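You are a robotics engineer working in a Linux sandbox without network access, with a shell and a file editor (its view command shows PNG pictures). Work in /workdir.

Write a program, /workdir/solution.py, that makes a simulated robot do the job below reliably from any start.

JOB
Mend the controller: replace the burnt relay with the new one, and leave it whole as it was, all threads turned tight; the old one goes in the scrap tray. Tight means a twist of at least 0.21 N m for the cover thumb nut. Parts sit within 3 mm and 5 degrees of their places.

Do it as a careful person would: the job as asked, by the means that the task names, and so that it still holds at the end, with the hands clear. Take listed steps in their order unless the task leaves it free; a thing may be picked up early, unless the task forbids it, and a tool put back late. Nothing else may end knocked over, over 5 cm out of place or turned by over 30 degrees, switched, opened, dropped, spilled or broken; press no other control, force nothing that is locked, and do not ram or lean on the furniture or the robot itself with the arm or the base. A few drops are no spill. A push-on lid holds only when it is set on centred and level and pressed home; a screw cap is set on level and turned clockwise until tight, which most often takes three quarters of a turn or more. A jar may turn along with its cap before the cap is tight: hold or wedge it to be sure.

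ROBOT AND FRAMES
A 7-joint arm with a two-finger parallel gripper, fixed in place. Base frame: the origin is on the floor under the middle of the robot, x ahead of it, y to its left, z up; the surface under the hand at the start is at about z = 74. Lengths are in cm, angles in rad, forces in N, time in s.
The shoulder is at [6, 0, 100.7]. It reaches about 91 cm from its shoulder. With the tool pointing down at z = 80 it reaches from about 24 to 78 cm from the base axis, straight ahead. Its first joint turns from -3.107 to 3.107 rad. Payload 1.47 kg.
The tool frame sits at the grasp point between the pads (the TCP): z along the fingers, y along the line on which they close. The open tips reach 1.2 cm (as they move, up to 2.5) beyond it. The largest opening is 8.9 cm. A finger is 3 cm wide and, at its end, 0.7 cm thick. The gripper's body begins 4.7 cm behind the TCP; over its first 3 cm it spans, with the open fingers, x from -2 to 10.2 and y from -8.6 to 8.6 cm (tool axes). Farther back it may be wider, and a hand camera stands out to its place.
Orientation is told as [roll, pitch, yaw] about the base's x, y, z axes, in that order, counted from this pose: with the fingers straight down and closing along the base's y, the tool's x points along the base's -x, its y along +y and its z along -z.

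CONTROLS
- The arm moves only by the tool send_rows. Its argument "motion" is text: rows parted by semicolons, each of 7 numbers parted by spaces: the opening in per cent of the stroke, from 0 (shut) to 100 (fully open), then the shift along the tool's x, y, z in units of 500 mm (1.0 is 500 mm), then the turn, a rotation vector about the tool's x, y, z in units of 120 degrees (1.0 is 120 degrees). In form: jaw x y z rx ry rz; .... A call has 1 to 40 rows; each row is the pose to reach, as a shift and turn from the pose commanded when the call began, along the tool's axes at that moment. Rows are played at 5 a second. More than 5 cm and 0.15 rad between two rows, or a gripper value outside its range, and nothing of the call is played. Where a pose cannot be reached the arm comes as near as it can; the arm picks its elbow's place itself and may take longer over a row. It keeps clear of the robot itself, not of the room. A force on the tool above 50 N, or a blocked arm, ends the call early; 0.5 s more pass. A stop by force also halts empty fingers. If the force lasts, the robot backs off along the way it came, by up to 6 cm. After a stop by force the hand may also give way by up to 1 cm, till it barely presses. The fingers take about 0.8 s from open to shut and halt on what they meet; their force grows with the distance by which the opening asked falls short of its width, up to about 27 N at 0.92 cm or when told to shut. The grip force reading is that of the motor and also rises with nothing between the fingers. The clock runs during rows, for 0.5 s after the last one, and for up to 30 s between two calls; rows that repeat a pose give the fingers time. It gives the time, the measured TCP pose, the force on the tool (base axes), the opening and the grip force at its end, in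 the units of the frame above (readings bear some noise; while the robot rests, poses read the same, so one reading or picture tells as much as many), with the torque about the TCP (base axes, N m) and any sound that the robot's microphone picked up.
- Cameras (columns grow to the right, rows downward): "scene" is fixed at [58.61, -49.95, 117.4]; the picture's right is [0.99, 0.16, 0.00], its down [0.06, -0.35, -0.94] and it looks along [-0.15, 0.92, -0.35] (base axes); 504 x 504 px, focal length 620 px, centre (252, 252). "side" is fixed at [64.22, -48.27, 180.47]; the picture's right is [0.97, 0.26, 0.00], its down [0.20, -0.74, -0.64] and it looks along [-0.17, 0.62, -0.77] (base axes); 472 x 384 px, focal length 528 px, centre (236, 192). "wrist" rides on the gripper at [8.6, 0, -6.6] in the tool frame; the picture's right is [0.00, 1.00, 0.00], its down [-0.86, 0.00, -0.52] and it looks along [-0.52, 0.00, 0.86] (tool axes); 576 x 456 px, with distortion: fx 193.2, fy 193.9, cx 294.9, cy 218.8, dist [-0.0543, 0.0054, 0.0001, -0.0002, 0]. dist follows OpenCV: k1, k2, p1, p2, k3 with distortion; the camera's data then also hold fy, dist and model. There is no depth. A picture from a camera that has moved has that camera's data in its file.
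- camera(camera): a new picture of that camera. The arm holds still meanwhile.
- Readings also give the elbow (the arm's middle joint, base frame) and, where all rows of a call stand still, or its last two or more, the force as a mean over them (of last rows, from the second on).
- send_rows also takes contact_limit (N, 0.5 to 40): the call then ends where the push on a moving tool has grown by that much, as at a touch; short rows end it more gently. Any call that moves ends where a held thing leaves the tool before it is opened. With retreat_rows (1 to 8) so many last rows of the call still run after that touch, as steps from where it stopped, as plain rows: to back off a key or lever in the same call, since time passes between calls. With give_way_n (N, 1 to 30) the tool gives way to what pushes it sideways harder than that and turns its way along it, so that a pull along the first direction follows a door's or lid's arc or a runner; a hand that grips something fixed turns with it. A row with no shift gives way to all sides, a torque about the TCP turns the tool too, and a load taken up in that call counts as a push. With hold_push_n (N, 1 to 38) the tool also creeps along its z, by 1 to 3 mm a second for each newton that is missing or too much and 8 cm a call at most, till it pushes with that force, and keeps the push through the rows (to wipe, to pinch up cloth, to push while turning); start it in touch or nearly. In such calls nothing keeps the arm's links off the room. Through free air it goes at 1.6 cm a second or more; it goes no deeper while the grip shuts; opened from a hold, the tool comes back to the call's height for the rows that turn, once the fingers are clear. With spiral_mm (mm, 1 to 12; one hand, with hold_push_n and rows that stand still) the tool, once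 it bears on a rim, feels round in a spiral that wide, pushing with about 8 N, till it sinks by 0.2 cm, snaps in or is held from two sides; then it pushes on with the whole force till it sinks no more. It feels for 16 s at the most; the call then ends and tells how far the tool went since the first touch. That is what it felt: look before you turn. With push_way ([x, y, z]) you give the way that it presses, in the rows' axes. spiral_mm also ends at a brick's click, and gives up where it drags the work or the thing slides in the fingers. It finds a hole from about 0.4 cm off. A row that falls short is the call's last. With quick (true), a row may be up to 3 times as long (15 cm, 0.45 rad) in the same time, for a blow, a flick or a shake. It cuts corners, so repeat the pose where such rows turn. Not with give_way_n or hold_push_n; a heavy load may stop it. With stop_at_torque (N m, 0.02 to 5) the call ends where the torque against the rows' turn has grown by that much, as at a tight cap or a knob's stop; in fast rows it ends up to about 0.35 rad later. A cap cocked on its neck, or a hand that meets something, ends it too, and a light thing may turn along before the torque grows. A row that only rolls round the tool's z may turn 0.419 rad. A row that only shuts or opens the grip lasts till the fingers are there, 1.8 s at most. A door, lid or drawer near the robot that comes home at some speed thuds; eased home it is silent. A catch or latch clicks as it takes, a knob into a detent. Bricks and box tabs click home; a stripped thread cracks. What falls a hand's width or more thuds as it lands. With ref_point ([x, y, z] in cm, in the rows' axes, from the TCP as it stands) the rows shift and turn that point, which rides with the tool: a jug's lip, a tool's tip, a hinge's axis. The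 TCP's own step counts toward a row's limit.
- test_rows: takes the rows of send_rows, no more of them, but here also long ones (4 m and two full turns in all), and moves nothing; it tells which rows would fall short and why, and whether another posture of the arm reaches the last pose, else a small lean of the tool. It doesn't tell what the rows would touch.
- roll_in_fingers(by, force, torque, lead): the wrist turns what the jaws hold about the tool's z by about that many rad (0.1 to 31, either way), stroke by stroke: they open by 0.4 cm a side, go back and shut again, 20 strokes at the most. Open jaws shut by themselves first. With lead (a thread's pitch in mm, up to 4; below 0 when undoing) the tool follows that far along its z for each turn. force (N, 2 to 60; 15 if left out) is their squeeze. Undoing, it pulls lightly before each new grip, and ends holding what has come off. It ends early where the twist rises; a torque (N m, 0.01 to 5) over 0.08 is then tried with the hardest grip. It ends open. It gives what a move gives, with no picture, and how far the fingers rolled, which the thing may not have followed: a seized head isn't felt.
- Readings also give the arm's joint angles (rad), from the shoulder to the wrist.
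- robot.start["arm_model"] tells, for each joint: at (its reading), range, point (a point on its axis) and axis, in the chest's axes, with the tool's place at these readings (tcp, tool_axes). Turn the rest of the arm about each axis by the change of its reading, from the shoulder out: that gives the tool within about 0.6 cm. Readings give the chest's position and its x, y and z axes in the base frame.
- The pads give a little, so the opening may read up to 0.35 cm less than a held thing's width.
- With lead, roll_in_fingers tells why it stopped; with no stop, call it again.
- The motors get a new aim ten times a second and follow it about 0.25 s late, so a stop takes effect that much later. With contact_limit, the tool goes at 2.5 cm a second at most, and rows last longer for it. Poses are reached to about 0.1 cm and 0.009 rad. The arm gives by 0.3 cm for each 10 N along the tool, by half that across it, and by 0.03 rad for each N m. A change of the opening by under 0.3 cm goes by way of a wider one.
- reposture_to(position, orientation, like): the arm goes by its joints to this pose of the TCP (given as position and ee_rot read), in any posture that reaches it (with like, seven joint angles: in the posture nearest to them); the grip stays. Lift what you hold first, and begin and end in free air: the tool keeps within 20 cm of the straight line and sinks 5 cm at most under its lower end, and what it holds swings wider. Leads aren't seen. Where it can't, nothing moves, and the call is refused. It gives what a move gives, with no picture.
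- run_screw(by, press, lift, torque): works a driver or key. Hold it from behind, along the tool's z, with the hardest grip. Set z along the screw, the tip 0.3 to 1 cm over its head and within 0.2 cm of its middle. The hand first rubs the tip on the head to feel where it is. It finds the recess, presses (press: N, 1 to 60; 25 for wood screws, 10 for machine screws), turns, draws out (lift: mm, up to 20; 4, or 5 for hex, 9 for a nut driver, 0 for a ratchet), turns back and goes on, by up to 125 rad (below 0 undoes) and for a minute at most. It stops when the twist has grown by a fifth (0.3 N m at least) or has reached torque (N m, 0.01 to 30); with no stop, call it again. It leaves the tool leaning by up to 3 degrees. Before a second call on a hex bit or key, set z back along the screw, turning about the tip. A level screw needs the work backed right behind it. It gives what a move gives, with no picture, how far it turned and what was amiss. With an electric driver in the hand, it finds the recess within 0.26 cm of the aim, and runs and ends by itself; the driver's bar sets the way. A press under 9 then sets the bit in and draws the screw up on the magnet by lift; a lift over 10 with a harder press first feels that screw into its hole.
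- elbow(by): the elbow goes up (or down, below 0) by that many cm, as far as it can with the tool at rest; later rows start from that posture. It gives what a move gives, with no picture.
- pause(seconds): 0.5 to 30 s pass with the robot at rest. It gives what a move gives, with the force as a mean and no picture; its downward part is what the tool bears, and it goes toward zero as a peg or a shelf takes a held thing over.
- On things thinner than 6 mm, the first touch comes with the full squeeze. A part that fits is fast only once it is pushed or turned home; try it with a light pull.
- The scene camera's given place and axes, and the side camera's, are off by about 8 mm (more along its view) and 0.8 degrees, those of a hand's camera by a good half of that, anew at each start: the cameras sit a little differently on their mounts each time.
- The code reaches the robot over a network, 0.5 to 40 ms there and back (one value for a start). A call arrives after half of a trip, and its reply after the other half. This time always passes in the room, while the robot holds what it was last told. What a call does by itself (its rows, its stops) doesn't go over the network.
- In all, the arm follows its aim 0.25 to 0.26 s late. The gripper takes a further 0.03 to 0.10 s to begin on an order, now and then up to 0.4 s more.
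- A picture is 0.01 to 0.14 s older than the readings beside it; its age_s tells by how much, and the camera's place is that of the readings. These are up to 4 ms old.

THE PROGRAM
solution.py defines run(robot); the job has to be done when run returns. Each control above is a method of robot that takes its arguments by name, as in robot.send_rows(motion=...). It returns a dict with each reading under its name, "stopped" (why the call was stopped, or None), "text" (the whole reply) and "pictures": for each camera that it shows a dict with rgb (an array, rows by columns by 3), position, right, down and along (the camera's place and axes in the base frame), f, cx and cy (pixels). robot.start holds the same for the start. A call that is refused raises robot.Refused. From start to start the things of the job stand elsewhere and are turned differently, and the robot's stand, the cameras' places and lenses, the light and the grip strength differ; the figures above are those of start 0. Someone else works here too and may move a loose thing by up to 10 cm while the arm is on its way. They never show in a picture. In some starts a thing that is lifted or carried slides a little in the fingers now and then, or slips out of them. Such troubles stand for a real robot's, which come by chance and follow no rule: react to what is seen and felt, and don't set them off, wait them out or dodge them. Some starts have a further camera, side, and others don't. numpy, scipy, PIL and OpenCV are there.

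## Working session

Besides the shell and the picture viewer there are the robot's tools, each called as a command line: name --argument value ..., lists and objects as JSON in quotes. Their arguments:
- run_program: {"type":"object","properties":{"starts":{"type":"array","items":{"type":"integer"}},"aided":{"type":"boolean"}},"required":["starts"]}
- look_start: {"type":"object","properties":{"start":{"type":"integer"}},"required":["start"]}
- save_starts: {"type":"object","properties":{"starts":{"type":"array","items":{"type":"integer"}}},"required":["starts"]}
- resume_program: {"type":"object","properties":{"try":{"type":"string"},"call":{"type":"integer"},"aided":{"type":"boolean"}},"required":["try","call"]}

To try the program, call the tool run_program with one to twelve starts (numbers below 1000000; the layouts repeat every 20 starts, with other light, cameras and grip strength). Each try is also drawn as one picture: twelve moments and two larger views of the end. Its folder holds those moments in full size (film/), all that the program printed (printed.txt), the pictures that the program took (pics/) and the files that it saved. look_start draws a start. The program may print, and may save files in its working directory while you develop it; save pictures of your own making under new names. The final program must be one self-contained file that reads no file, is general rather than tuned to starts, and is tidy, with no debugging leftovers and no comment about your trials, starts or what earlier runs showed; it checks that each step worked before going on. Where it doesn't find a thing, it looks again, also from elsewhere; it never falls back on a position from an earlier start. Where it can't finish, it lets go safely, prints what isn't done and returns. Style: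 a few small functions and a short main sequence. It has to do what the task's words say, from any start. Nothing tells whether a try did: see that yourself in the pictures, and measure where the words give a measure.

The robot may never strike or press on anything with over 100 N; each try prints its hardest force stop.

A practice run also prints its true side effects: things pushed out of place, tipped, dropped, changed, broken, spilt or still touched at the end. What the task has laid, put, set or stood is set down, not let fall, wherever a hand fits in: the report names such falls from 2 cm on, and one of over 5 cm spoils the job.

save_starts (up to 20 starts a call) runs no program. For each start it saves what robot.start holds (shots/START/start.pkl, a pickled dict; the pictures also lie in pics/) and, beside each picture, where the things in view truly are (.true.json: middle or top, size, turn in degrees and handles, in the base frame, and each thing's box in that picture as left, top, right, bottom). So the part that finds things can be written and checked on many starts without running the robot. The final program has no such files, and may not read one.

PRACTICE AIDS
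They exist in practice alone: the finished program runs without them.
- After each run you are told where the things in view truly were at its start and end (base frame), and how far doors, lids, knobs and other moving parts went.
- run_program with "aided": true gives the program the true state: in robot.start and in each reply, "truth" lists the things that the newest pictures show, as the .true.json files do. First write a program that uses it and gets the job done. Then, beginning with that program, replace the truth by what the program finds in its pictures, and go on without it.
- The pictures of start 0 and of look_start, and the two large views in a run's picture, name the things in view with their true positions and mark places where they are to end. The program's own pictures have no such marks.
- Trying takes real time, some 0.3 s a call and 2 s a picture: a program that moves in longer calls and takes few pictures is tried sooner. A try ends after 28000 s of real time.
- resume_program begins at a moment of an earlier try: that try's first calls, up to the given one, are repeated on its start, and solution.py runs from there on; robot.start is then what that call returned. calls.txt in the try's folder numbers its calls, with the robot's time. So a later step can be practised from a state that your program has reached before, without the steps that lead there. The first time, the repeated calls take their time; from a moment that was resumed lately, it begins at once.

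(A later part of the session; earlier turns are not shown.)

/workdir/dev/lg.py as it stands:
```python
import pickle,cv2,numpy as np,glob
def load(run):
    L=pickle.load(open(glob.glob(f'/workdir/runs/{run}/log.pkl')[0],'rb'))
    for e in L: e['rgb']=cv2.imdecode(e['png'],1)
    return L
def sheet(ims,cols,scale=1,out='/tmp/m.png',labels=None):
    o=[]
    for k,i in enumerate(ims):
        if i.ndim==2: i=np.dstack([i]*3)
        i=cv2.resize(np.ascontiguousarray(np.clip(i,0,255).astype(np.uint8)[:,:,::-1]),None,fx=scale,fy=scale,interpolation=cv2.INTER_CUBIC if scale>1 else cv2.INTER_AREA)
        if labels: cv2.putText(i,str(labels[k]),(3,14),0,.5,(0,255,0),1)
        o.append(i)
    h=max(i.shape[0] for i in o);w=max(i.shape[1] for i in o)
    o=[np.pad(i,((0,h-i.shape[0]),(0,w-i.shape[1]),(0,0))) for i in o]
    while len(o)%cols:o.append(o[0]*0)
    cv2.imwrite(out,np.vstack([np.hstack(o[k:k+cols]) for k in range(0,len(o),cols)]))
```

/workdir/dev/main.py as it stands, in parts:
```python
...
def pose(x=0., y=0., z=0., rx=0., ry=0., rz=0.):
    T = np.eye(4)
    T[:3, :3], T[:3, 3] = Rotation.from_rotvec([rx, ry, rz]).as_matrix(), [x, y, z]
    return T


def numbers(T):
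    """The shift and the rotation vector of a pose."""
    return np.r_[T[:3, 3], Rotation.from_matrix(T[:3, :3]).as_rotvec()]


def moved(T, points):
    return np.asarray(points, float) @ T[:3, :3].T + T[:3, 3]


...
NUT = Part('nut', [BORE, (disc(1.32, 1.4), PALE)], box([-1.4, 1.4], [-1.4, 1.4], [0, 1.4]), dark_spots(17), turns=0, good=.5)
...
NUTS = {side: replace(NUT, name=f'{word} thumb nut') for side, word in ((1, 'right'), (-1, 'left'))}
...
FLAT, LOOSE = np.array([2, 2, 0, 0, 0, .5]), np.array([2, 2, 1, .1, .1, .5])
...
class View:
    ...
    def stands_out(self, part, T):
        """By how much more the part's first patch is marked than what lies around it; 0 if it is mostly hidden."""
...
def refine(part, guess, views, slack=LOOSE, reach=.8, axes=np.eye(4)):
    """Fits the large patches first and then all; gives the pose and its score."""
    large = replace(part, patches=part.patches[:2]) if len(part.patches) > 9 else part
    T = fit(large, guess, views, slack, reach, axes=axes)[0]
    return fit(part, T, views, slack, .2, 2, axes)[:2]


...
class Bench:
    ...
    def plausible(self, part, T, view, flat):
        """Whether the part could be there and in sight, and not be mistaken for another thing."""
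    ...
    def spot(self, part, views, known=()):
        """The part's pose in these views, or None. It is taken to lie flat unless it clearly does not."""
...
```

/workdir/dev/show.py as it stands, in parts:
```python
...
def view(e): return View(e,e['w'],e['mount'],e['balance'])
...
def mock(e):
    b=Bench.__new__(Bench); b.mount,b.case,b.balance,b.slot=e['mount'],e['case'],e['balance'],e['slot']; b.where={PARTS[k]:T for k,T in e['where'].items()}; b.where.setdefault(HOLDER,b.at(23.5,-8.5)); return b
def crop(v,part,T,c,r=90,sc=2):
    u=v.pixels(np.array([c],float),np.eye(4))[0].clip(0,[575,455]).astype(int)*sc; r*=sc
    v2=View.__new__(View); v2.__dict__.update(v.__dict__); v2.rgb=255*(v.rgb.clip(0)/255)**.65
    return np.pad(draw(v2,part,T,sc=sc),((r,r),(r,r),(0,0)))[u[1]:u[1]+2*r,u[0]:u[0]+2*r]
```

```bash
cd /workdir/dev; sed -n 420,1000p main.py
```

```text
    def move(self, target, step=3., **guard):
        """Goes straight towards the target and comes to rest; tells whether the guard ended the move."""
        path = self.path(target, step)
        for k in range(0, len(path) - 1, 20):
            rows = [numbers(inv(path[k]) @ T) for T in path[k + 1:k + 21]]
            stopped = self.play(rows + rows[-1:] * 2 * (k + 21 >= len(path)), **guard)
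            if stopped or 'out of reach' in self.text:
                break
        return stopped

    def rise(self, by, step=3., **guard):
        return self.move(pose(z=by) @ self.tool, step, **guard)

    def reaches(self, target):
        rows = [numbers(inv(self.tool) @ T) for T in self.path(target, 30, 1)[1:]]
        return abs(self.turn_to(target)[1]) < 3.05 and 'every row is in reach' in self.robot.test_rows(motion=self.motion(rows))['text']

    def settle(self, target, lever=0.):
        """Creeps onto the target till a point that far from the tool is well within a millimetre."""
        for _ in range(6):
            error = numbers(inv(self.tool) @ target)
            if norm(error[:3]) > 2 or norm(error[3:]) > .1:
                raise Retry('the hand does not get there')
            if norm(error[:2]) + lever * abs(error[5]) < .06 + .002 * lever and norm(error[3:5]) < .012:
                return
            self.play([.7 * error] * 3)

    def roll(self, wrist, pitch=0., rate=.41, **guard):
        """Turns the wrist to this angle, clockwise from above as it grows, following a thread of this pitch."""
        angles = np.linspace(0, wrist - self.wrist, int(abs(wrist - self.wrist) / rate) + 2)[1:]
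        return self.play([[0, 0, pitch * a / (2 * np.pi), 0, 0, a] for a in angles], **guard)

    def regrip(self, wrist):
        """Lets go of a nut on its thread, turns the hand to this angle and grips again."""
        self.fingers(3.7)
        self.roll(wrist)
        self.fingers(0)

    def comes_off(self):
        """Pulls lightly at what is in the fingers; if it holds, the hand goes back."""
        height = self.tool[2, 3]
        if self.rise(.8, .2, contact_limit=4):
            self.rise(height - self.tool[2, 3])
            return False
        return True


# ---------------------------------------------------------------- the bench: where things are, and handling them

class Bench:
    def __init__(self, robot):
        self.robot, self.arm = robot, Arm(robot)
        self.mount, self.balance = np.eye(4), 1.    # corrections of the hand camera's place and colours
        self.case, self.slot = pose(z=TABLE), None  # the controller's pose, and the burnt relay's x in it
        self.where, self.fitted = {}, set()         # the parts' poses, and the parts that are in their seats
        self.clutter = None                         # the points of the table that are not bare
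        self.part, self.held = None, None           # the part taken last, and its pose in the tool's frame
        self.blocked = 0                            # how many grips have been found blocked

    def at(self, *place, **turn):
        """A pose told in the frame of the controller's case."""
        return self.case @ pose(*place, **turn)

    def others(self, part):
        return [(T, other.corners) for other, T in self.where.items() if other is not part]

    def picture(self):
        return self.robot.camera(camera='wrist')['pictures']['wrist']

    def look(self, place=None):
        """A view of the hand's camera: from here, or from as near to this pose of the tool as is well in reach."""
        if place is not None:
            self.travel(pose(*place[:2, 3] * min(0, 71 / norm(place[:2, 3]) - 1)) @ place)
        return View(self.picture(), self.arm.width, self.mount, self.balance)

    def look_from(self, x, y, z=21, facing=-QUARTER):
        """A picture with the camera over this place of the case's frame and the tool at this height."""
        return self.look(self.at(x, y, z, rz=facing) @ DOWN @ pose(-LENS[0, 3]))

    def travel(self, target):
        """Up, across, and down as far towards the target as is clear of everything on the table."""
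        arm, points = self.arm, hand_points(self.arm.width)
        if arm.holding:
            points = np.r_[points, moved(self.held, self.part.corners)]
        tops = [moved(T, corners)[:, 2].max() for T, corners in self.others(arm.holding and self.part)]
        safe = max(tops + [self.case[2, 3] + STUD_TOP]) + 1.2 - min((points @ T[2, :3]).min() for T in (arm.tool, upright(target), target))
        if arm.tool[2, 3] < safe - .4:
            arm.rise(safe - arm.tool[2, 3], 2)
        arm.move(pose(z=max(0, safe - target[2, 3])) @ target, 2.5 if arm.holding else 4)

    def unwind(self):
        """Brings the elbow up, and the arm back to its plain posture if it has twisted itself."""
        self.arm.note(self.robot.elbow(by=20))
        if abs(self.arm.joints[2]) + abs(self.arm.joints[4]) > 1.2:
            self.arm.rise(self.case[2, 3] + 33 - self.arm.tool[2, 3])
            x, y, z = self.at(0, -10, 33)[:3, 3]
            like = [np.arctan2(y, x), 0, 0, 2, 0, 2, 0]
            self.arm.note(self.robot.reposture_to(position=[x, y, z], orientation=[0, 0, wrap(like[0] + np.pi)], like=like))

    def crowding(self, tool, opening, part):
        """How much the hand would crowd other things in this pose, or have the case in its sight line."""
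        hand, eye = moved(tool, hand_points(opening)), moved(inv(self.case) @ tool, LENS[:3, 3])
        blocks = [(self.case, block) for block in WALLS + BACKDROP] + self.others(part)
        hidden = behind(SHELL, eye, moved(inv(self.case) @ tool, [[0, 0, TIP]]))[0]
        return hidden + sum(max(0, 1.5 - gaps(block, moved(inv(T), hand)).min()) ** 2 for T, block in blocks)

    def choose(self, options, part, skip=0):
        """Of options (tool pose, width, cost), the one in reach that leaves the hand the most room."""
        def cost(option):
            tool, width, extra = option[:3]
            turn, wrist = np.abs(self.arm.turn_to(tool))
            outwards = tool[:2, 2] @ tool[:2, 3] / norm(tool[:2, 3])        # the wrist leans best to the side
            return self.crowding(tool, width + 1.6, part) + extra + 2 * abs(outwards - .15) + .03 * (turn + wrist) + max(0, wrist - 2.6)
        usable = list(itertools.islice((o for o in sorted(options, key=cost) if self.arm.reaches(o[0])), skip + 1))
        if not usable:
            raise Retry(f'the {part.name} is out of reach')
        return usable[-1]

    def grips(self, part, T, lean=0.):
        """The options for taking a part that lies at T; a leaning hand leans towards the part's top end."""
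        size = np.ptp(part.solid, axis=0)

        def grip(y, z, offset):
            axes = np.transpose([np.cross(y, z), y, z])
            half = abs(z @ T[:3, :3]) @ size / 2
            placed = pose(*moved(T, part.solid.mean(0)), *Rotation.from_matrix(axes).as_rotvec())
            return placed @ pose(offset, 0, min(max(.35, 2.4 - half), half - .17) - TIP)

        if not part.turns:
            for angle, offset in itertools.product(np.arange(36) * np.pi / 18, (0, .9)):
                yield grip(self.at(rz=angle)[:3, 1], DOWN[:3, 2], offset), size[0] + 1.2 * (abs(T[2, 2]) < .7), offset
            return
        for across, sign in itertools.product((1,) if part in LONG else (0, 1), (1, -1)):
            y = sign * T[:3, across]
            z = -T[:3, 2] * np.sign(T[2, 2]) if part in LONG else y * y[2] - [0, 0, 1]
            if abs(y[2]) < .72 or part in LONG:
                tool = grip(y, z / norm(z), 1.5 * (part is BAR))
                if not lean:
                    yield tool, size[across], .4 * (across != 1) + 2 * abs(y[2])
                elif tool[:3, 0] @ T[:3, 2] < .5:
                    yield pose(z=self.case[2, 3] + 3 - tool[2, 3]) @ tool @ pose(-1.8, ry=lean), size[across], 0

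    def plausible(self, part, T, view, flat):
        """Whether the part could be there and in sight, and not be mistaken for another thing."""
        middle = moved(inv(self.case) @ T, part.solid.mean(0))
        x, y, z = middle
        over_case = gaps(SHELL[:, :2], middle[None, :2])[0] < (12 if part in LONG else .5)
        if not (abs(x) < 50 and -22 < y < (20 if part is TRAY or abs(x) > 32 else 11.5) and -1 < z < (12 if over_case else 4.5)):
            return False
        if part in LONG:
            return True
        rivals = [(other.solid, inv(S) @ self.case) for other, S in self.where.items() if other not in (part, TRAY)]
        if (part is BURNT or not part.turns) and any(gaps(block, moved(S, [middle]))[0] < 1 for block, S in rivals):
            return False
        if not over_case:
            return not behind(SHELL, moved(inv(self.case), view.pose[:3, 3]), middle[None])[0]
        if not part.turns:
            return z > RIM
        return not flat and self.slot is not None and all(norm([x - slot, y]) > 2.5 for slot in SLOT_XS if slot != self.slot)

    def spot(self, part, views, known=()):
        """The part's pose in these views, or None. It is taken to lie flat unless it clearly does not."""
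        def search(look, heights, slack, known):
            levels = self.case[2, 3] + np.array(heights)
            return detect(look, views, levels, lambda T: self.plausible(part, T, views[-1], look is part), slack, known)

        flat, margin = search(part, [0] if part.turns else [0, LID], FLAT, [T for T in known if abs(T[2, :3]).max() > .9999])
        if margin > .1:
            return flat
        if part.turns:
            rests = [pose(0, 0, 0, *turn * (1 if part.rests[1:] else .17)) for turn in TUMBLES]
            askew, better = search(replace(part, rests=rests, turns=min(part.turns, 2)), np.arange(0, 8, 1.5), LOOSE, known)
        else:
            askew, better = search(DIM_NUT, [0, LID], FLAT, []) if flat is None else (None, -1)
        return askew if better > margin + .1 else flat

    def inspect(self, part):
        """Two pictures of the part from close by: one from its side, then one from over its grip."""
        grip, width, _ = self.choose(self.grips(part, self.where[part]), part, self.blocked % 3)
        hover = pose(z=6) @ upright(grip)
        aside = max((hover @ pose(-5, y) for y in (7, -7)), key=lambda S: norm((S - self.at(y=20))[:2, 3]))
        self.arm.opening = max(width + 1.6, 5)
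        return [self.look(aside), self.look(hover)]

    def measure_case(self):
        """Measures the case's pose anew; the parts that are fitted go with it."""
        shape, before = SHUT_CASE if COVER in self.fitted else CASE, self.case
        views = [self.look_from(-6, 0, 17, 0), self.look_from(0, 3, 17)]
        for spread in ([0], [-8, -4, 0, 4, 8]):
            fits = [refine(shape, self.at(*shift), views, FLAT, 2.5) for shift in box(spread, spread, [0])]
            case, score = max(fits, key=lambda found: found[1])
            if score > shape.good:
                self.case = case
                self.where.update({part: case @ inv(before) @ self.where[part] for part in self.fitted})
                return views
        raise Retry('the case is not to be seen')

    def find(self, part):
        """Looks for the part where it was last, then from all over the bench, and measures it from close by."""
        if part in self.fitted:
            self.measure_case()
            return self.where[part]
        last = self.where.get(part)
        near = moved(inv(self.case), last[:3, 3])[:2] if last is not None else (26, 3)
        lookouts = sorted(LOOKOUTS, key=lambda place: norm(np.subtract(place, near)))
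        sightings = (self.spot(part, [self.look_from(x, y, 21, facing)]) for facing in (-QUARTER, 0) for x, y in lookouts)
        for T in itertools.chain([last] * (part is not self.part), sightings):
            for _ in range(3):
                if T is None:
                    break
                self.where[part] = T
                views = self.inspect(part)
                seen = self.spot(part, views, [T])
                if seen is not None and norm((seen - T)[:2, 3]) < 3:
                    self.where[part] = seen
                    return seen
                T = self.spot(part, [self.look()]) if seen is None else seen
        raise Retry(f'the {part.name} is not to be seen')

    def grasp(self, part, lean=0.):
        """Finds the part, puts the open fingers round it and shuts them."""
        arm, T = self.arm, self.find(part)
        grip, width, _ = self.choose(self.grips(part, T, lean), part, self.blocked % 3)
        arm.opening = width + 1.6
        self.travel(grip)
        arm.settle(pose(z=arm.tool[2, 3] - grip[2, 3]) @ grip)
        if arm.move(grip, .6, contact_limit=4):
            if arm.tool[2, 3] > grip[2, 3] + .5:
                self.blocked += 1
                raise Retry(f'something is in the way of the {part.name}')
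            grip = pose(z=arm.tool[2, 3] + .15 - grip[2, 3]) @ grip
            arm.rise(.15)
        arm.settle(grip, 10 * (part in LONG))
        if part not in self.fitted:
            seen, score = refine(part.look(T), T, [self.look()], FLAT * [1, 1, 0, 0, 0, .02], .4)
            if score < .6 * part.good or part.apart(seen, T) > .5:
                raise Retry(f'the {part.name} has moved')
        arm.fingers(0)
        least = width if T[2, 2] > .98 else np.ptp(part.solid, axis=0).min()
        if arm.width < least - .35 or arm.width > width + (.35 if T[2, 2] > .98 else 1.3):
            raise Retry(f'the fingers missed the {part.name}')
        self.held = inv(arm.tool) @ T
        x, y, z = moved(self.held, part.solid.mean(0))
        self.held[1, 3] -= y
        if part.look(T) is DIM_NUT:     # the fingers have turned it square to themselves
            self.held = pose(x, 0, z) @ LIES[1 if arm.width < 2 else 2] @ pose(z=-.7)

    def lift(self, part):
        """Lifts the part that is in the fingers off its place."""
        self.arm.holding, self.part = self.arm.width, part
        self.fitted.discard(part)
        if self.arm.rise(2.5, .5, contact_limit=30):
            self.arm.fingers(self.arm.width + 1.6)
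            raise Retry(f'the {part.name} is caught')

    def take(self, part, lean=0.):
        self.grasp(part, lean)
        self.lift(part)

    def has_slid(self):
        """Looks how the part sits in the fingers, and tells whether that has changed."""
        part, tool, view = self.part, self.arm.tool, self.look()
        long, look, before = part in LONG, part if part.turns else DIM_NUT, tool @ self.held
        slack = np.array([1, .1, 1, .005, .2, .02] if part.turns else [.01, .1, 1, .005, .005, .005])
        slides = box((0, -2.5, 2.5, -5, 5) if long else [0], (0, .7, 1.4), (0, -.25, .25) if part.turns else [0])
        kept, score = refine(look, before, [view], slack * [.03, .3, .03, 1, .02, 1], .15, tool)
        fits = [refine(look, tool @ pose(x, 0, z, ry=turn) @ self.held, [view], slack, 1.5 if long else .6, tool) for x, z, turn in slides]
        slid, better = max(fits, key=lambda found: found[1])
        self.scores = score, better
        if better > max(score + .15, look.good):
            kept = slid
        if long or part.apart(kept, before) > .25:
            self.held = inv(tool) @ kept
        return part.apart(kept, before) > .25

    def carry(self, targets):
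        """Brings the held part over the handiest of these poses, and gives that pose."""
        target = self.choose([(T @ inv(self.held), self.arm.width, 0) for T in targets], self.part)[0] @ self.held
        for _ in range(3):
            self.travel(target @ inv(self.held))
            if not self.has_slid():
                break
        return target

    def lower(self, target, beyond=.8):
        """Lowers the held part onto the target till it touches; gives how far above the target it then is."""
        arm, goal = self.arm, target @ inv(self.held)
        if not arm.move(pose(z=2.8) @ goal, .6, contact_limit=4):
            arm.settle(pose(z=2.8) @ goal, 10 * (self.part in LONG))
            arm.rise(goal[2, 3] - beyond - arm.tool[2, 3], .25, contact_limit=3.5)
        return (arm.tool - goal)[2, 3]

    def release(self, target):
        self.where[self.part] = target
        self.let_go()
        self.part = None

    def put(self, targets):
        """Sets the held part down by touch, in the handiest of these poses."""
        for _ in range(3):
            target = self.carry(targets)
            if self.lower(target, 2) < 2:
                return self.release(target)
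            self.arm.rise(3, .5)
        raise Retry(f'the {self.part.name} does not go down')

    def seat(self, targets, push):
        """Lowers the held part into its seat, and feels for the way in if it is held up."""
        for _ in range(4):
            target = self.carry(targets)
            if self.lower(target) < .3:
                return self.release(target)
            if not self.has_slid():
                self.arm.play(np.zeros((3, 6)), hold_push_n=push, spiral_mm=4)
                if (self.arm.tool @ self.held - target)[2, 3] < .45 or 'snap' in self.arm.text:
                    return self.release(target)
            self.arm.rise(3, .5)
        raise Retry(f'the {self.part.name} does not go into its seat')

    def let_go(self):
        """Opens the fingers and lifts them clear."""
        self.arm.fingers(self.arm.opening or self.arm.width + 1.4)
        self.arm.rise(3, .6)
        self.travel(self.arm.tool)

    def confirm(self, part, target):
        """Whether the part is seen at the target; if it is not at once, it is searched for."""
        seen, score = refine(part, target, [self.look()], FLAT, .4)
        if score < part.good or part.apart(seen, target) > .3:
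            seen = self.find(part)
        self.where[part] = seen
        return part.apart(seen, target) < .45

    def free_place(self, part):
        """A bare piece of table for the part, as near to its parking place as there is one."""
        size = np.ptp(part.corners, axis=0) / 2 + (1 if part in LONG else 2.5)
        patch = box(*(np.linspace(-s, s, int(2 * s) + 1) for s in size[:2]), [0])
        for shift in sorted(box(range(-16, 17), range(-8, 9), [0]), key=norm):
            place = self.at(*shift[:2] + PARKING[part])
            room = min(gaps(block, moved(inv(T) @ place, patch)).min() for T, block in self.others(part))
            if room > 1 and gaps(patch, moved(inv(place), self.clutter)).min() > .5:
                return place
        raise Retry(f'there is no room for the {part.name}')

    def lay_aside(self):
        """Sets the held part down on the table."""
        part, place = self.part, self.free_place(self.part)
        if part in LONG:
            return self.put([place @ pose(z=.8, rx=np.pi) if self.held[2, 2] > 0 else place])
        self.put(resting(part, DOWN @ self.held, place))
        if part.look(self.where[part]) is DIM_NUT:
            self.tip_over(part)

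    def tip_over(self, nut):
        """Pushes a nut that stands on its edge over, with the shut fingers at its top."""
        T = self.where[nut]
        over = pose(*moved(T, [0, 0, .7])[:2], self.case[2, 3] + 2.3 + TIP, rz=np.arctan2(-T[0, 2], T[1, 2])) @ DOWN
        start = self.choose([(over @ pose(rz=turn) @ pose(y=-2.5), 0, 0) for turn in (0, np.pi)], nut)[0]
        self.arm.fingers(0)
        self.travel(start)
        if not self.arm.move(start, .6, contact_limit=4):
            self.arm.move(start @ pose(y=2.6), .3, contact_limit=6)
        self.where[nut] = pose(*moved(start, [0, 4.6, 0])[:2], self.case[2, 3])
        self.travel(self.arm.tool)


# ---------------------------------------------------------------- the steps of the job

def find_controller(bench):
    """Finds the controller with the fixed cameras, else with the hand's, and calibrates that one on it."""
    arm, cameras = bench.arm, bench.robot.start['pictures']
    arm.rise(max(0, TABLE + 31 - arm.tool[2, 3]))

    def views():
        yield from (View(bench.robot.camera(camera=name)['pictures'][name]) for name in cameras if name != 'wrist')
        for azimuth in (.8, .2, -.4, 1.4, -1):
            arm.move(pose(rz=azimuth) @ pose(48, 0, TABLE + 33, rz=np.pi) @ DOWN)
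            yield bench.look()

    def in_reach(T):
        return 25 < norm(T[:2, 3]) < 85 and abs(T[2, 3] - TABLE) < 4

    for view in views():
        rough = detect(ROUGHLY, [view], [TABLE], in_reach, LOOSE)[0]
        if rough is not None:
            arm.move(pose(*rough[:2, 3], TABLE, rz=heading(rough)) @ pose(0, -8, 31, rz=-QUARTER) @ DOWN)
            near = detect(ROUGHLY, [bench.look()], [TABLE], in_reach, LOOSE)[0]
            if near is not None:
                return calibrate(bench, pose(*near[:2, 3], TABLE, rz=heading(near)))
    raise Retry('the controller is not to be seen')


def calibrate(bench, case):
    bench.case, pictures, mount = case, [], np.eye(4)
    for x, y, z, facing, lean in ((-8, -7, 20, -1, 0), (8, -7, 20, -1, 0), (5, 0, 17, 0, -.25), (4, -4, 24, 0, .2), (2, 0, 16, -2, .45)):
        bench.travel(bench.at(x, y, z, rz=facing * QUARTER) @ DOWN @ pose(ry=lean))
        pictures.append(bench.picture())
    for part, reach in ((replace(CONTROLLER, patches=CONTROLLER.patches[:2]), 2), (CONTROLLER, .2)):
        views = [View(picture, bench.arm.width, mount) for picture in pictures]
        case, score, correction = fit(part, case, views, np.array([1, 1, 1, 0, 0, .05]), reach, lens_slack=np.repeat([.5, .01], 3))
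        mount = mount @ correction
    if score < CONTROLLER.good:
        raise Retry('the pictures of the controller disagree')
    colours, seen = views[3].colours(box(np.arange(-22, 22, .5), np.arange(-16, -11, .5), [0]), case)
    grey = np.median(colours[seen], 0)
    bench.case, bench.mount, bench.balance = case, mount, grey.mean() / grey
    bench.where = {COVER: bench.at(z=RIM), BAR: bench.at(z=BAR_Z)}
    bench.where.update({nut: bench.at(side * STUD_X, 0, LID) for side, nut in NUTS.items()})
    bench.fitted = set(bench.where)


def survey(bench):
    """Maps the bare table, and notes where the new relay and the scrap tray are."""
    views = [bench.look_from(x, y, 24) for x, y in LOOKOUTS[:3]]
    grid = np.mgrid[-55:56, -28:14, 0:1].transpose(1, 2, 3, 0)[:, :, 0]
    bare = np.zeros(grid.shape[:2], np.uint8)
    for view in views:
        colours, seen = view.colours(grid.reshape(-1, 3), bench.case)
        grey = (np.ptp(colours, axis=1) < .3 * colours.max(1) + 8) & (colours.max(1) < 1.6 * np.median(colours[seen]))
        bare |= (grey & seen).reshape(bare.shape)
    bench.clutter = moved(bench.case, grid[cv2.morphologyEx(bare, cv2.MORPH_CLOSE, np.ones((2, 2))) == 0])
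    for part, view in itertools.product((TRAY, RELAY, HOLDER), views[::-1]):
        T = None if part in bench.where else bench.spot(part, [view])
        if T is not None:
            bench.where[part] = T


def unscrew(bench, nut):
    """Turns a nut, stroke by stroke, till it comes off its stud."""
    arm = bench.arm
    bench.grasp(nut)
    arm.regrip(STROKE)
    arm.roll(STROKE - .2, PITCH, rate=.1)
    for stroke in range(16):
        arm.roll(-STROKE, PITCH)
        if stroke >= 5 and arm.comes_off():
            return bench.lift(nut)
        arm.regrip(STROKE)
    raise Retry(f'the {nut.name} does not come off')


def take_off(bench, part):
    """Takes a part off the controller and lays it on the table."""
    if part in bench.fitted and not part.turns:
        unscrew(bench, part)
    else:
        bench.take(part)
    bench.lay_aside()
    bench.confirm(part, bench.where[part])
    if moved(inv(bench.case) @ bench.where[part], part.corners)[:, 2].max() > np.ptp(part.corners[:, 2]) + 1:
        raise Retry(f'the {part.name} does not lie on the table')


def scrap(bench):
    """Pulls the relay that is not blue, and sets it down in the scrap tray."""
    if bench.slot is None:
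        view = bench.measure_case()[0]
        tops = [view.colours(box([x - .8, x, x + .8], [-1, 0, 1], [RELAY_Z + 5]), bench.case)[0].mean(0) for x in SLOT_XS]
        bench.slot = SLOT_XS[np.argmin([(top[2] - top[0]) / top.sum() for top in tops])]
        bench.where[BURNT] = bench.at(bench.slot, 0, RELAY_Z)
        bench.fitted.add(BURNT)
    tray = bench.find(TRAY)
    bench.take(BURNT)
    for _ in range(4):
        targets = resting(BURNT, DOWN @ bench.held, tray @ pose(z=.4))
        bench.carry(targets)
        seen, score = refine(TRAY, tray, [bench.look()], FLAT, 1.5)
        if score > .7 * TRAY.good and TRAY.apart(seen, tray) < 1.5:
            break
        tray = bench.find(TRAY)
    bench.put(targets)
    bench.confirm(BURNT, bench.where[BURNT])
    if gaps(TUB * [.85, .85, 1.3], moved(inv(bench.find(TRAY)) @ bench.where[BURNT], [BODY.mean(0)]))[0] > 0:
        raise Retry('the burnt relay is not in the tray')


def stand_up(bench):
    """Gives a relay that is not on its pins a quarter turn towards that, where a leaning hand has room."""
    place, lies_flat = bench.free_place(RELAY), abs(bench.where[RELAY][2, :3]).max() > .95
    bench.take(RELAY)
    if not lies_flat:
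        return bench.lay_aside()
    poses = resting(RELAY, DOWN @ bench.held, place)
    options = [(*grip, T) for T in poses for grip in bench.grips(RELAY, T, LEAN)]
    bench.put([bench.choose(options, RELAY)[3]])
    bench.take(RELAY, LEAN)
    bench.put(resting(RELAY, DOWN @ pose(ry=LEAN - QUARTER) @ bench.held, place))


def plug_in(bench):
    """Plugs the new relay into the empty socket and presses it home with the fingertips."""
    arm = bench.arm
    bench.measure_case()
    for _ in range(4):
        T = bench.find(RELAY)
        if T[2, 2] > .95 and T[2, 3] < bench.case[2, 3] + 1:
            break
        stand_up(bench)
        bench.unwind()
    bench.take(RELAY)
    bench.seat([bench.at(bench.slot, 0, RELAY_Z, rz=turn) for turn in (0, np.pi)], 20)
    arm.fingers(0)
    home = pose(*bench.at(bench.slot, 0, RELAY_Z + 5 + TIP)[:3, 3], rz=heading(arm.tool)) @ DOWN
    arm.move(pose(z=2) @ home)
    arm.rise(-3, .2, contact_limit=14)
    height = arm.tool[2, 3] - home[2, 3]
    arm.rise(5)
    if abs(height) > .4:
        raise Retry('the new relay is not home')
    bench.fitted.add(RELAY)


def put_back(bench, part, height):
    """Puts the bar or the cover back over the studs."""
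    bench.measure_case()
    bench.take(part)
    flip = np.pi * (part is BAR and np.cos(heading(bench.where[BAR]) - heading(bench.case)) < 0)
    bench.seat([bench.at(z=height, rz=flip)], 8)
    if not bench.confirm(part, bench.where[part]):
        raise Retry(f'the {part.name} does not sit in its place')
    bench.fitted.add(part)


def start_nut(bench, side):
    """Sets a nut on its stud and turns it till the thread holds it."""
    arm, nut = bench.arm, NUTS[side]
    bench.measure_case()
    stud, score = refine(STUD, bench.at(side * STUD_X, 0, STUD_TOP), [bench.look_from(side * STUD_X, 0, 14)], FLAT, .3)
    if score < STUD.good:
        stud = bench.at(side * STUD_X, 0, STUD_TOP)
    bench.take(nut)
    for _ in range(3):
        if abs(bench.held[2, 2]) < .99 or norm(bench.held[:2, 3]) > .3:
            bench.lay_aside()
            bench.take(nut)
    held = bench.held
    for tries in range(4):
        bench.carry(resting(nut, DOWN @ held, stud))
        if abs(held[2, 2]) < .99 or nut.apart(held, bench.held) > .25:
            raise Retry(f'the {nut.name} does not sit well in the fingers')
        arm.roll(-STROKE)
        bench.lower(pose(*stud[:3, 3], rz=heading(arm.tool)) @ DOWN @ pose(*-bench.held[:3, 3]) @ bench.held)
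        if tries:
            arm.play(np.zeros((3, 6)), hold_push_n=4, spiral_mm=3)
        arm.rise(-.1)
        arm.roll(STROKE, PITCH, stop_at_torque=.12)
        if not arm.comes_off():
            bench.where[nut], bench.part = pose(*stud[:2, 3], (arm.tool @ bench.held)[2, 3]), None
            return bench.fitted.add(nut)
    raise Retry(f'the {nut.name} does not take the thread')


def screw_on(bench, side):
    """Screws a nut down onto the cover and turns it tight."""
    arm, nut = bench.arm, NUTS[side]
    if nut in bench.fitted:
        bench.grasp(nut)
    else:
        start_nut(bench, side)
    for _ in range(14):
        arm.regrip(-STROKE)
        if arm.roll(STROKE, PITCH, stop_at_torque=.12):
            break
    arm.note(bench.robot.roll_in_fingers(by=6, lead=1, torque=.3))
    tight, seated = 'twist' in arm.text, bench.at(side * STUD_X, 0, LID)
    bench.let_go()
    bench.fitted.discard(nut)
    if bench.confirm(nut, seated):
        bench.fitted.add(nut)
    if not tight or nut not in bench.fitted:
        raise Retry(f'the {nut.name} is not tight on the cover')


def recover(bench):
    """Sets down whatever is still held, and brings the empty hand up."""
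    if bench.arm.holding:
        bench.lay_aside()
    else:
        if bench.part is not None:
            bench.where[bench.part] = pose(*bench.arm.tool[:2, 3], bench.case[2, 3], rz=heading(bench.case))
        bench.let_go()
```

```bash
cd /workdir/dev; cat wrap.py; cat mk.sh; cat show.py; cat u8.py; cat u1.py; cat ed.py
```

```text
# ================================================================ DEV WRAPPER
import pickle, time, traceback, sys
np.set_printoptions(precision=2, suppress=True, linewidth=200)
TRACE = open('trace.txt', 'w'); LOG = []; S = dict(truth={}, t=0, bench=None)
NAMES = {'cover': 'controller cover', 'keeper bar': 'keeper bar', 'new relay': 'relay', 'burnt relay': 'burnt relay', 'scrap tray': 'scrap tray',
         'wooden holder': 'holder', 'right thumb nut': 'cover thumb nut', 'left thumb nut': 'cover thumb nut'}
HALF = {'holder': 1.1, 'controller cover': 1.35, 'keeper bar': .4, 'relay': 2.5, 'burnt relay': 2.5, 'scrap tray': .4, 'cover thumb nut': .7}
SKIP = ('mean force','t','position','ee_rot','ft_force','moment','gripper_width','finger_force','joint angles','elbow','chest position','chest axes',"joints allow a turn about the tool's z of")
def say(*a): print(f"{S['t']:7.1f}", *a, file=TRACE, flush=True)
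def loc(T): return numbers(inv(S['bench'].case) @ T) if S['bench'] else numbers(T)
def versus(part, T):
    name = NAMES.get(part.name); ts = [t for t in S['truth'] if t['name'] == name]
    if T is None or not ts: return 'none' if T is None else 'no truth'
    c = moved(T, [0, 0, HALF[name]]) - [0, 0, S['bench'].case[2, 3] - 74]
    t = min(ts, key=lambda t: norm(c - t.get('centre', t.get('top'))))
    e = S['bench'].case[:3, :3].T @ (c - t.get('centre', t.get('top')))
    return f"ERR {e} yaw {(np.degrees(np.arctan2(T[1, 0], T[0, 0])) - t['yaw'] + 90) % 180 - 90:.1f} tilt {np.degrees(np.arccos(np.clip(T[2, 2], -1, 1))):.0f}/{t.get('tilt')}"
def inject(r, kw):
    b = S['bench']; names = [f.name for f in traceback.extract_stack()]
    if not (b and b.arm.holding and 'carry' in names and 'travel' in names): return
    key = b.part.name + ('' if 'take_off' in names or 'scrap' in names else ' back')
    if 'recover' in names or 'stand_up' in names or not DROPS.get(key): return
    rng = S['rng']; rows = kw['motion'].split('; ')
    if 'rise' in names and rng.random() > DROPS[key][0]: return
    if 'rise' not in names and len(rows) < 5 and rng.random() < .5: return
    k = rng.integers(1, max(2, len(rows) - 1)); tumble = DROPS[key][1]; DROPS[key] = None
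    d = r.send_rows(motion='; '.join(rows[:k]))
    w = (b.arm.holding + 1.5) / .089; a = rng.uniform(-1, 1, 2) * tumble * [.8, .6] / 2.094
    n = int(norm(a) * 2.094 / .14) + 1
    if tumble: r.send_rows(motion='; '.join(f'0 0 0 0 {a[0] * f} {a[1] * f} 0' for f in np.linspace(0, 1, n + 1)[1:]))
    r.send_rows(motion=f'{w} 0 0 0 0 0 0; {w} 0 0 0 0 0 0')
    r.send_rows(motion='; '.join(f'{w} 0 0 {-.04 * f} {-a[0] * f} {-a[1] * f} 0' for f in np.linspace(0, 1, n + 1)[1:]))
    say('!! INJECTED DROP', key, loc(pose(*d['position']))[:3], a * 2.094)
    return r.send_rows(motion='0 0 0 0 0 0 0; 0 0 0 0 0 0 0')
class Spy:
    def __init__(s, r): s.r, s.start, s.Refused = r, r.start, r.Refused
    def __getattr__(s, name):
        def call(**kw):
            if time.time() - S['t0'] > CAP: raise SystemExit('cap')
            d = inject(s.r, kw) if name == 'send_rows' else None
            d = d or getattr(s.r, name)(**kw)
            if 'truth' in d: S['truth'] = d['truth']
            who = [f.name for f in traceback.extract_stack()[:-1] if f.name not in ('call', 'wrapped', 'run', '<module>', 'attempt', 'play', '<genexpr>', 'picture')]
            who = who[who.index('_job') + 1:] if '_job' in who else who
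            if name == 'camera':
                c = dict(d['pictures'][kw['camera']]); b = S['bench']
                c['png'] = cv2.imencode('.png', np.ascontiguousarray(c.pop('rgb')))[1]
                LOG.append(dict(c, tag='>'.join(who), cam=kw['camera'], p=b.arm.tool[:3, 3], R=b.arm.tool[:3, :3], w=b.arm.width, truth=S['truth'], t=S['t'],
                                case=b.case, mount=b.mount, balance=b.balance, held=b.held, part=b.part and b.part.name, slot=b.slot, where={p.name: T for p, T in b.where.items()}))
                say('   PIC', len(LOG) - 1, '>'.join(who))
            elif name == 'test_rows':
                if 'every row is in reach' not in d['text']: say('   test_rows', d['text'][:150].replace('\n', ' '))
            else:
                S['t'] = d['t']; T = pose(*d['position'], *Rotation.from_euler('xyz', d['ee_rot']).as_rotvec())
                say('  ', '>'.join(who[1:]), name if name != 'send_rows' else '', {k: v for k, v in kw.items() if k != 'motion'} or '', loc(T), 'F', d['ft_force'], 'Mz', d['moment'][2], 'w', d['gripper_width'], 'q', np.array(d['joint angles'])[[2, 4, 5, 6]],
                    [l[:90] for l in d['text'].split('\n') if l.split(':')[0] not in SKIP] or '')
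            return d
        return call
def hook(cls, name, after):
    f = getattr(cls, name)
    def wrapped(self, *a, **k):
        t0 = time.process_time()
        try: r = f(self, *a, **k)
        except Retry as e:
            say('!!', name, e); raise
        say('*', name, after(self, r, *a), f'cpu {time.process_time() - t0:.1f}')
        return r
    setattr(cls, name, wrapped)
def case_err(b):
    ts = [t for t in S['truth'] if t['name'] == 'kiln controller']
    return ts and f"ERR {b.case[:3, 3] - ts[0]['centre'] + [0, 0, 4.2]} yaw {np.degrees(heading(b.case)) - ts[0]['yaw']:.2f}"
hook(Bench, 'spot', lambda b, r, part, *a: f"{part.name} {None if r is None else loc(r)} {versus(part, r)}")
hook(Bench, 'find', lambda b, r, part: f"{part.name} {loc(r)} {versus(part, r)}")
hook(Bench, 'measure_case', lambda b, r: case_err(b))
hook(Bench, 'has_slid', lambda b, r: f"{r} {np.array(b.scores)} {b.part.name} held {numbers(inv(DOWN) @ b.held)} {versus(b.part, b.arm.tool @ b.held)}")
hook(Bench, 'confirm', lambda b, r, part, T: f"{r} {part.name} {loc(b.where[part])} {versus(part, b.where[part])}")
hook(Bench, 'free_place', lambda b, r, part: f"{part.name} {loc(r)}")
hook(Bench, 'lower', lambda b, r, *a: round(r, 2))
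hook(Bench, 'grasp', lambda b, r, part, *a: f"{part.name} held {numbers(inv(DOWN) @ b.held)}")
_init = Bench.__init__
def init(self, robot): _init(self, robot); S['bench'] = self
Bench.__init__ = init
_attempt, _run = attempt, run
def attempt(bench, step, *args):
    say('=====', step.__name__, [getattr(a, 'name', a) for a in args], case_err(bench))
    def _job(): return _attempt(bench, step, *args)
    return _job()
def run(robot):
    t0 = S['t0'] = time.time(); S['rng'] = np.random.default_rng(int(abs(sum(robot.start['position'])) * 1000 + robot.start['pictures']['wrist']['rgb'].sum()))
    try: _run(Spy(robot))
    except SystemExit: print('CAP')
    finally:
        b = S['bench']; pickle.dump(LOG, open('log.pkl', 'wb')); np.save('clutter.npy', moved(inv(b.case), b.clutter) if b.clutter is not None else [])
        print('sim', S['t'], 'wall', round(time.time() - t0), 'pics', len(LOG))
#!/bin/bash
# usage: mk.sh CAP 'DROPS dict'
cd /workdir/dev; (cat main.py wrap.py; echo "CAP = ${1:-900}"; echo "DROPS = ${2:-dict()}") > ../solution.py; python -m pyflakes main.py 2>/dev/null; python -c "import ast;ast.parse(open('../solution.py').read())"
import sys
from u2 import *
def view(e): return View(e,e['w'],e['mount'],e['balance'])
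def pics(specs,cols=4,scale=.8,gamma=.8):
    ims=[];lab=[]
    for run,idx in specs:
        L=load(run)
        for i in idx: ims.append(255*(L[i]['rgb']/255)**gamma); lab.append(f"{run[4:]} {i} {L[i]['tag'][-32:]}")
    sheet(ims,cols,scale,labels=lab)
PARTS={p.name:p for p in (COVER,HOLDER,BAR,RELAY,BURNT,TRAY,*NUTS.values())}
def mock(e):
    b=Bench.__new__(Bench); b.mount,b.case,b.balance,b.slot=e['mount'],e['case'],e['balance'],e['slot']; b.where={PARTS[k]:T for k,T in e['where'].items()}; b.where.setdefault(HOLDER,b.at(23.5,-8.5)); return b
def crop(v,part,T,c,r=90,sc=2):
    u=v.pixels(np.array([c],float),np.eye(4))[0].clip(0,[575,455]).astype(int)*sc; r*=sc
    v2=View.__new__(View); v2.__dict__.update(v.__dict__); v2.rgb=255*(v.rgb.clip(0)/255)**.65
    return np.pad(draw(v2,part,T,sc=sc),((r,r),(r,r),(0,0)))[u[1]:u[1]+2*r,u[0]:u[0]+2*r]
# re-evaluates every logged spot() against truth
from show import *
NAMES={'cover':('controller cover',1.35),'keeper bar':('keeper bar',.4),'new relay':('relay',2.5),'burnt relay':('burnt relay',2.5),'scrap tray':('scrap tray',.4),'right thumb nut':('cover thumb nut',.7),'left thumb nut':('cover thumb nut',.7)}
import re
def spots(run):
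    pics=[]
    for l in open(f'/workdir/runs/{run}/trace.txt'):
        m=re.search(r'PIC (\d+) (\S+)',l)
        if m: pics.append((int(m[1]),m[2]))
        m=re.search(r'\* spot (cover|keeper bar|new relay|burnt relay|scrap tray|\w+ thumb nut)',l)
        if m: yield m[1],[p[0] for p in pics[-2:]] if 'inspect' in pics[-1][1] else [pics[-1][0]]
def check(run,only=None,limit=99,verbose=False):
    L=load(run); out=[]; seen=set()
    for name,idx in spots(run):
        if only and only not in name or (name,tuple(idx)) in seen or sum(o[0]==name for o in out)>=limit: continue
        seen.add((name,tuple(idx)))
        e=L[idx[-1]]; b=mock(e); V=[view(L[i]) for i in idx]; part=PARTS[name]; t0=time.time()
        T=b.spot(part,V,[b.where[part]]*(len(idx)>1) if part in b.where else ()); dt=time.time()-t0
        tn,h=NAMES[name]
        if T is None: out.append((name,run,idx,None,0,0,dt,T)); continue
        c=moved(T,[0,0,h]); t=tr(e,tn,c); look=part.look(T) if hasattr(part,'look') else part
        out.append((name,run,idx,norm(c-t.get('centre',t.get('top'))) if t else 99,refine(look,T,V,FLAT*.01,.2)[1],np.mean([v.stands_out(look,T) for v in V]),dt,T))
    return out
if __name__=='__main__':
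    from multiprocessing import Pool
    from functools import partial
    res=sum(Pool(2).map(partial(check,only=sys.argv[1].strip('-') or None,limit=int(sys.argv[2])),sys.argv[3:]),[])
    for name in NAMES:
        r=[x for x in res if x[0]==name]; ok=np.array([x[3:7] for x in r if x[3] is not None and x[3]<.6])
        if len(ok): print(name,len(ok),'err',ok[:,0].max().round(2),'score',np.percentile(ok[:,1],[0,50]).round(2),'out',np.percentile(ok[:,2],[0,50]).round(2),'t',ok[:,3].max().round(1))
        bad=[f"{x[1][4:]}{x[2]} {x[3] and round(x[3],1)}" for x in r if x[3] is None and len(x[2])>1 or x[3] is not None and x[3]>=.6]
        if bad: print('   BAD',name,bad)
import pickle,time,json,glob,sys
import numpy as np
from main import *
np.set_printoptions(precision=2,suppress=True)
for s in range(20):
    st=pickle.load(open(f'/workdir/shots/{s}/start.pkl','rb'))
    tr=[t for f in glob.glob(f'/workdir/shots/{s}/pics/*.true.json') for t in json.load(open(f))['things'] if t['name']=='controller cover'][0]
    out=[]
    for name,p in st['pictures'].items():
        if name=='wrist': continue
        t0=time.time()
        T=detect(CONTROLLER,[View(p)],[TABLE],lambda T: 25 < norm(T[:2, 3]) < 85 and abs(T[2, 3] - TABLE) < 4)
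        out.append((name,None if T is None else ((T[:3,3]-tr['centre']+[0,0,8.7]).round(1).tolist(),round(float(np.degrees(heading(T))-tr['yaw']),1)),round(time.time()-t0,1)))
    print(s,tr['centre'],tr['yaw'],st['position'],out)
class Ed:
    def __init__(s,f='/workdir/dev/main.py'): s.f=f; s.s=open(f).read()
    def __call__(s,a,b):
        assert s.s.count(a)==1,(s.s.count(a),a)
        s.s=s.s.replace(a,b); open(s.f,'w').write(s.s)
```

```bash
cd /workdir/dev; sed -n 1000,1050p main.py; cat u2.py; sed -i 's/T=detect(CONTROLLER,\[View(p)\],\[TABLE\],lambda T: 25 < norm(T\[:2, 3\]) < 85 and abs(T\[2, 3\] - TABLE) < 4)/T=detect(ROUGHLY,[View(p)],[TABLE],lambda T: 25 < norm(T[:2, 3]) < 85 and abs(T[2, 3] - TABLE) < 4,LOOSE)[0]/' u1.py; export OMP_NUM_THREADS=1; time python u1.py
```

```text
        bench.let_go()
    bench.arm.rise(max(0, bench.case[2, 3] + 21 - bench.arm.tool[2, 3]))


def attempt(bench, step, *args):
    """Runs a step till it works, six times at the most."""
    bench.blocked = 0
    for _ in range(6):
        try:
            bench.unwind()
            step(bench, *args)
            return True
        except (Retry, bench.robot.Refused) as trouble:
            print(f'{step.__name__}: {trouble}')
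        for _ in range(3):
            try:
                recover(bench)
                break
            except (Retry, bench.robot.Refused) as trouble:
                print(f'{step.__name__}: {trouble}')
    return False


STEPS = [('find the controller', find_controller),
         ('look over the table', survey),
         ('take off the right nut', take_off, NUTS[1]),
         ('take off the left nut', take_off, NUTS[-1]),
         ('take off the cover', take_off, COVER),
         ('take out the keeper bar', take_off, BAR),
         ('put the burnt relay in the scrap tray', scrap),
         ('plug in the new relay', plug_in),
         ('put the keeper bar back', put_back, BAR, BAR_Z),
         ('put the cover back', put_back, COVER, RIM),
         ('screw on the right nut', screw_on, 1),
         ('screw on the left nut', screw_on, -1)]


def run(robot):
    bench = Bench(robot)
    for k, (_, *step) in enumerate(STEPS):
        if not attempt(bench, *step):
            print('Not done:', '; '.join(name for name, *_ in STEPS[k:]))
            return
    bench.arm.rise(10)
    print('The controller is mended.')
import pickle,time,json,glob,sys
import numpy as np
from main import *
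from lg import *
np.set_printoptions(precision=3,suppress=True,linewidth=170)
STARTS=[0,2,3,4,5,7,8,9,11,13,16,18]
def tr(e,name,near=None):
    c=[t for t in e['truth'] if t['name']==name]
    if not c: return None
    return c[0] if near is None else min(c,key=lambda t:norm(np.array(t.get('centre',t.get('top')))-near))
def draw(v,shape,T,im=None,sc=2):
    if im is None:
        im=v.rgb.copy(); im[v.clear==0]=im[v.clear==0]*.7+[0,50,50]
        im=cv2.resize(im,None,fx=sc,fy=sc,interpolation=cv2.INTER_CUBIC)
    if shape is not None and T is not None:
        for u in v.outline(shape,T)[1]: cv2.circle(im,tuple(int(x) for x in ((u+.5)*sc-.5)*8),8,(0,255,0),-1,cv2.LINE_8,3)
    return im
def tool(e):
    T=np.eye(4); T[:3,:3]=e['R']; T[:3,3]=e['p']; return T
if __name__=='__main__':
  M={}
  for s in STARTS:
    L=load(f'009_start{s}'); t=tr(L[0],'controller cover')
    T0=pose(*t['centre'][:2],74,0,0,np.radians(t['yaw']))
    t0=time.time()
    case=detect(CONTROLLER,[View(L[0],L[0]['w'])],[TABLE],lambda T: abs(T[2, 3] - TABLE) < 4)
    print(numbers(inv(T0)@case),round(time.time()-t0,2),end=' ')
    case=pose(*case[:2,3],TABLE,rz=heading(case))
    mount = np.eye(4)
    for part, reach in ((replace(CONTROLLER, patches=CONTROLLER.patches[:2]), 2), (CONTROLLER, .2)):
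        views = [View(e, e['w'], mount) for e in L[:4]]
        case, score, correction = fit(part, case, views, np.array([1, 1, 1, 0, 0, .05]), reach, lens_slack=np.repeat([.5, .01], 3))
        mount = mount @ correction
    colours, seen = views[0].colours(box(np.arange(-22, 22, .5), np.arange(-16, -11, .5), [0]), case)
    grey = np.median(colours[seen], 0)
    M[s]=(mount,case,grey.mean()/grey)
    print(s,numbers(inv(T0)@case)[[0,1,2,5]],round(score,2),grey,round(time.time()-t0,2))
  pickle.dump(M,open('mounts.pkl','wb'))
0 [44.3, 38.9, 82.7] -45.0 [15.58, 34.85, 106.35] [('scene', ([-0.6, 1.2, -1.2], 0.8), 0.6), ('side', ([-0.2, -0.7, 1.2], -0.8), 0.5)]
1 [40.7, 35.4, 82.7] -45.0 [11.72, 40.0, 101.69] [('scene', ([0.3, 0.3, 0.0], -0.1), 0.4), ('side', ([-1.1, -1.7, 0.9], -0.2), 0.4)]
2 [37.2, 38.9, 82.7] -45.0 [23.75, 28.7, 102.79] [('scene', ([-0.3, 1.4, -0.6], 0.5), 0.6), ('side', ([-0.0, 0.5, 0.2], -0.3), 0.5)]
3 [37.2, 38.9, 82.7] -45.0 [37.53, 29.84, 110.29] [('scene', ([1.5, 0.3, 0.7], 0.3), 0.3), ('side', ([-0.8, 0.9, 0.4], 0.9), 0.4)]
4 [40.7, 42.4, 82.7] -45.0 [38.66, 6.34, 109.21] [('scene', ([-0.7, 0.5, 1.6], 0.7), 0.4), ('side', ([-0.6, -0.4, 0.6], -0.3), 0.4)]
5 [37.2, 38.9, 82.7] -45.0 [35.85, 23.59, 109.74] [('scene', ([1.1, 0.7, -1.4], 0.4), 0.6), ('side', ([1.5, -0.3, -1.3], -0.7), 0.4)]
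6 [44.3, 46.0, 82.7] -45.0 [43.12, 26.0, 104.36] [('scene', ([0.6, -1.7, 1.5], -0.7), 0.4), ('side', ([-0.2, -0.5, 0.8], 0.4), 0.4)]
7 [40.7, 35.4, 82.7] -45.0 [18.29, 44.73, 105.04] [('scene', ([1.7, 0.6, -0.7], 0.1), 0.5), ('side', ([-0.2, -0.7, -0.5], 0.1), 0.4)]
8 [47.8, 28.3, 82.7] -45.0 [14.93, 40.88, 108.73] [('scene', ([1.2, 1.2, -0.8], -0.3), 0.6), ('side', ([0.4, -0.6, -0.1], -0.3), 0.5)]
9 [37.2, 31.8, 82.7] -45.0 [45.69, 7.3, 102.78] [('scene', ([0.5, -0.8, -0.9], 0.4), 0.4), ('side', ([0.2, 0.0, -0.2], -0.3), 0.6)]
10 [37.2, 38.9, 82.7] -45.0 [38.74, 5.68, 110.5] [('scene', ([2.5, 0.0, -1.0], -0.3), 0.4), ('side', ([0.8, -1.0, 0.2], -0.4), 0.3)]
11 [43.8, 1.2, 82.7] -90.0 [43.2, 24.37, 110.57] [('scene', ([0.6, 0.6, -0.5], 0.3), 0.4), ('side', ([-0.2, -0.4, -0.4], -0.6), 0.4)]
12 [44.3, 31.8, 82.7] -45.0 [43.66, 30.74, 100.86] [('scene', ([0.3, 0.7, -0.0], -0.7), 0.5), ('side', ([0.3, -0.9, -0.5], 0.3), 0.4)]
13 [44.3, 31.8, 82.7] -45.0 [39.85, 9.77, 110.2] [('scene', ([-1.6, 2.1, -0.6], 1.3), 0.5), ('side', ([-0.3, 0.1, -0.1], 0.1), 0.5)]
14 [37.2, 31.8, 82.7] -45.0 [23.7, 43.32, 106.25] [('scene', ([0.3, 0.3, -0.6], 0.5), 0.3), ('side', ([0.2, -0.5, 0.2], -1.0), 0.4)]
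15 [33.7, 42.4, 82.7] -45.0 [45.21, 0.68, 109.79] [('scene', ([-0.1, 1.9, 1.0], 1.1), 0.4), ('side', ([0.5, 0.4, -0.1], -0.5), 0.5)]
16 [37.2, 31.8, 82.7] -45.0 [39.18, 0.64, 106.67] [('scene', ([0.1, 1.0, -1.4], 1.1), 0.6), ('side', ([1.5, 0.1, -0.5], -1.0), 0.3)]
17 [33.7, 35.4, 82.7] -45.0 [40.7, 34.54, 105.57] [('scene', ([-0.1, 1.0, -0.3], 0.4), 0.4), ('side', ([1.4, -0.4, -0.6], -0.5), 0.3)]
18 [47.8, 35.4, 82.7] -45.0 [39.95, 35.41, 109.64] [('scene', ([0.3, 1.8, 0.2], 0.4), 0.4), ('side', ([-0.1, -1.2, 0.5], -0.7), 0.2)]
19 [47.8, 35.4, 82.7] -45.0 [51.19, 0.41, 100.47] [('scene', ([0.8, 2.2, -0.9], -0.3), 0.5), ('side', ([1.2, 0.1, 0.1], 0.0), 0.2)]
real	0m18.533s
user	0m17.588s
sys	0m0.503s
```

```bash
cd /workdir/dev; export OMP_NUM_THREADS=1; cat > a.py <<'E'
from show import *
L=load('014_start8')
idx=[14,15]
e=L[idx[-1]]; b=mock(e); V=[view(L[i]) for i in idx]; part=NUTS[1]
print({k:loc for k,loc in ((k,numbers(inv(b.case)@T)[:3]) for k,T in e['where'].items())})
ts=[t for t in e['truth'] if t['name']=='cover thumb nut']
print(ts)
for p in NUTS.values():
    print(p.name, b.spot(p,V,[b.where[p]]))
for t in ts:
    c=np.array(t.get('centre',t.get('top'))); T=pose(*c-[0,0,.7])
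    T2,s=refine(NUT,T,V,FLAT,.8)
    print(moved(inv(b.case),c), s, [v.stands_out(NUT,T2) for v in V], (T2-T)[:3,3], b.plausible(part,T2,V[-1],True))
ims=[crop(v,NUT,T,c) for t in ts for c in [np.array(t['centre'])] for T in [pose(*c-[0,0,.7])] for v in V]
sheet(ims,4,1)
E
python a.py
```

```text
{'cover': array([0. , 0. , 7.4]), 'keeper bar': array([0. , 0. , 6.3]), 'right thumb nut': array([ 4.279, -6.512,  7.7  ]), 'left thumb nut': array([-10.8,   0. ,   7.7]), 'scrap tray': array([25.006,  5.929,  0.542]), 'new relay': array([  5.325, -14.875,   0.   ]), 'wooden holder': array([23.505, -8.18 ,  0.679])}
[{'name': 'cover thumb nut', 'centre': [40.2, 35.9, 82.4], 'size': [2.8, 2.8, 1.4], 'yaw': -45.0, 'tilt': 0, 'foot_top_z': [81.7, 83.1]}, {'name': 'cover thumb nut', 'centre': [46.3, 20.6, 82.4], 'size': [2.8, 2.8, 1.4], 'yaw': 10.0, 'tilt': 0, 'foot_top_z': [81.7, 83.1]}]
right thumb nut None
left thumb nut None
[-10.808  -0.014   8.419] 0.0 [np.float64(0.0), np.float64(0.0)] [0. 0. 0.] False
[ 4.331 -6.501  8.419] 0.47052510523322066 [np.float64(0.6309205350118018), np.float64(0.6826210826210827)] [-0.121 -0.126  0.   ] True
```

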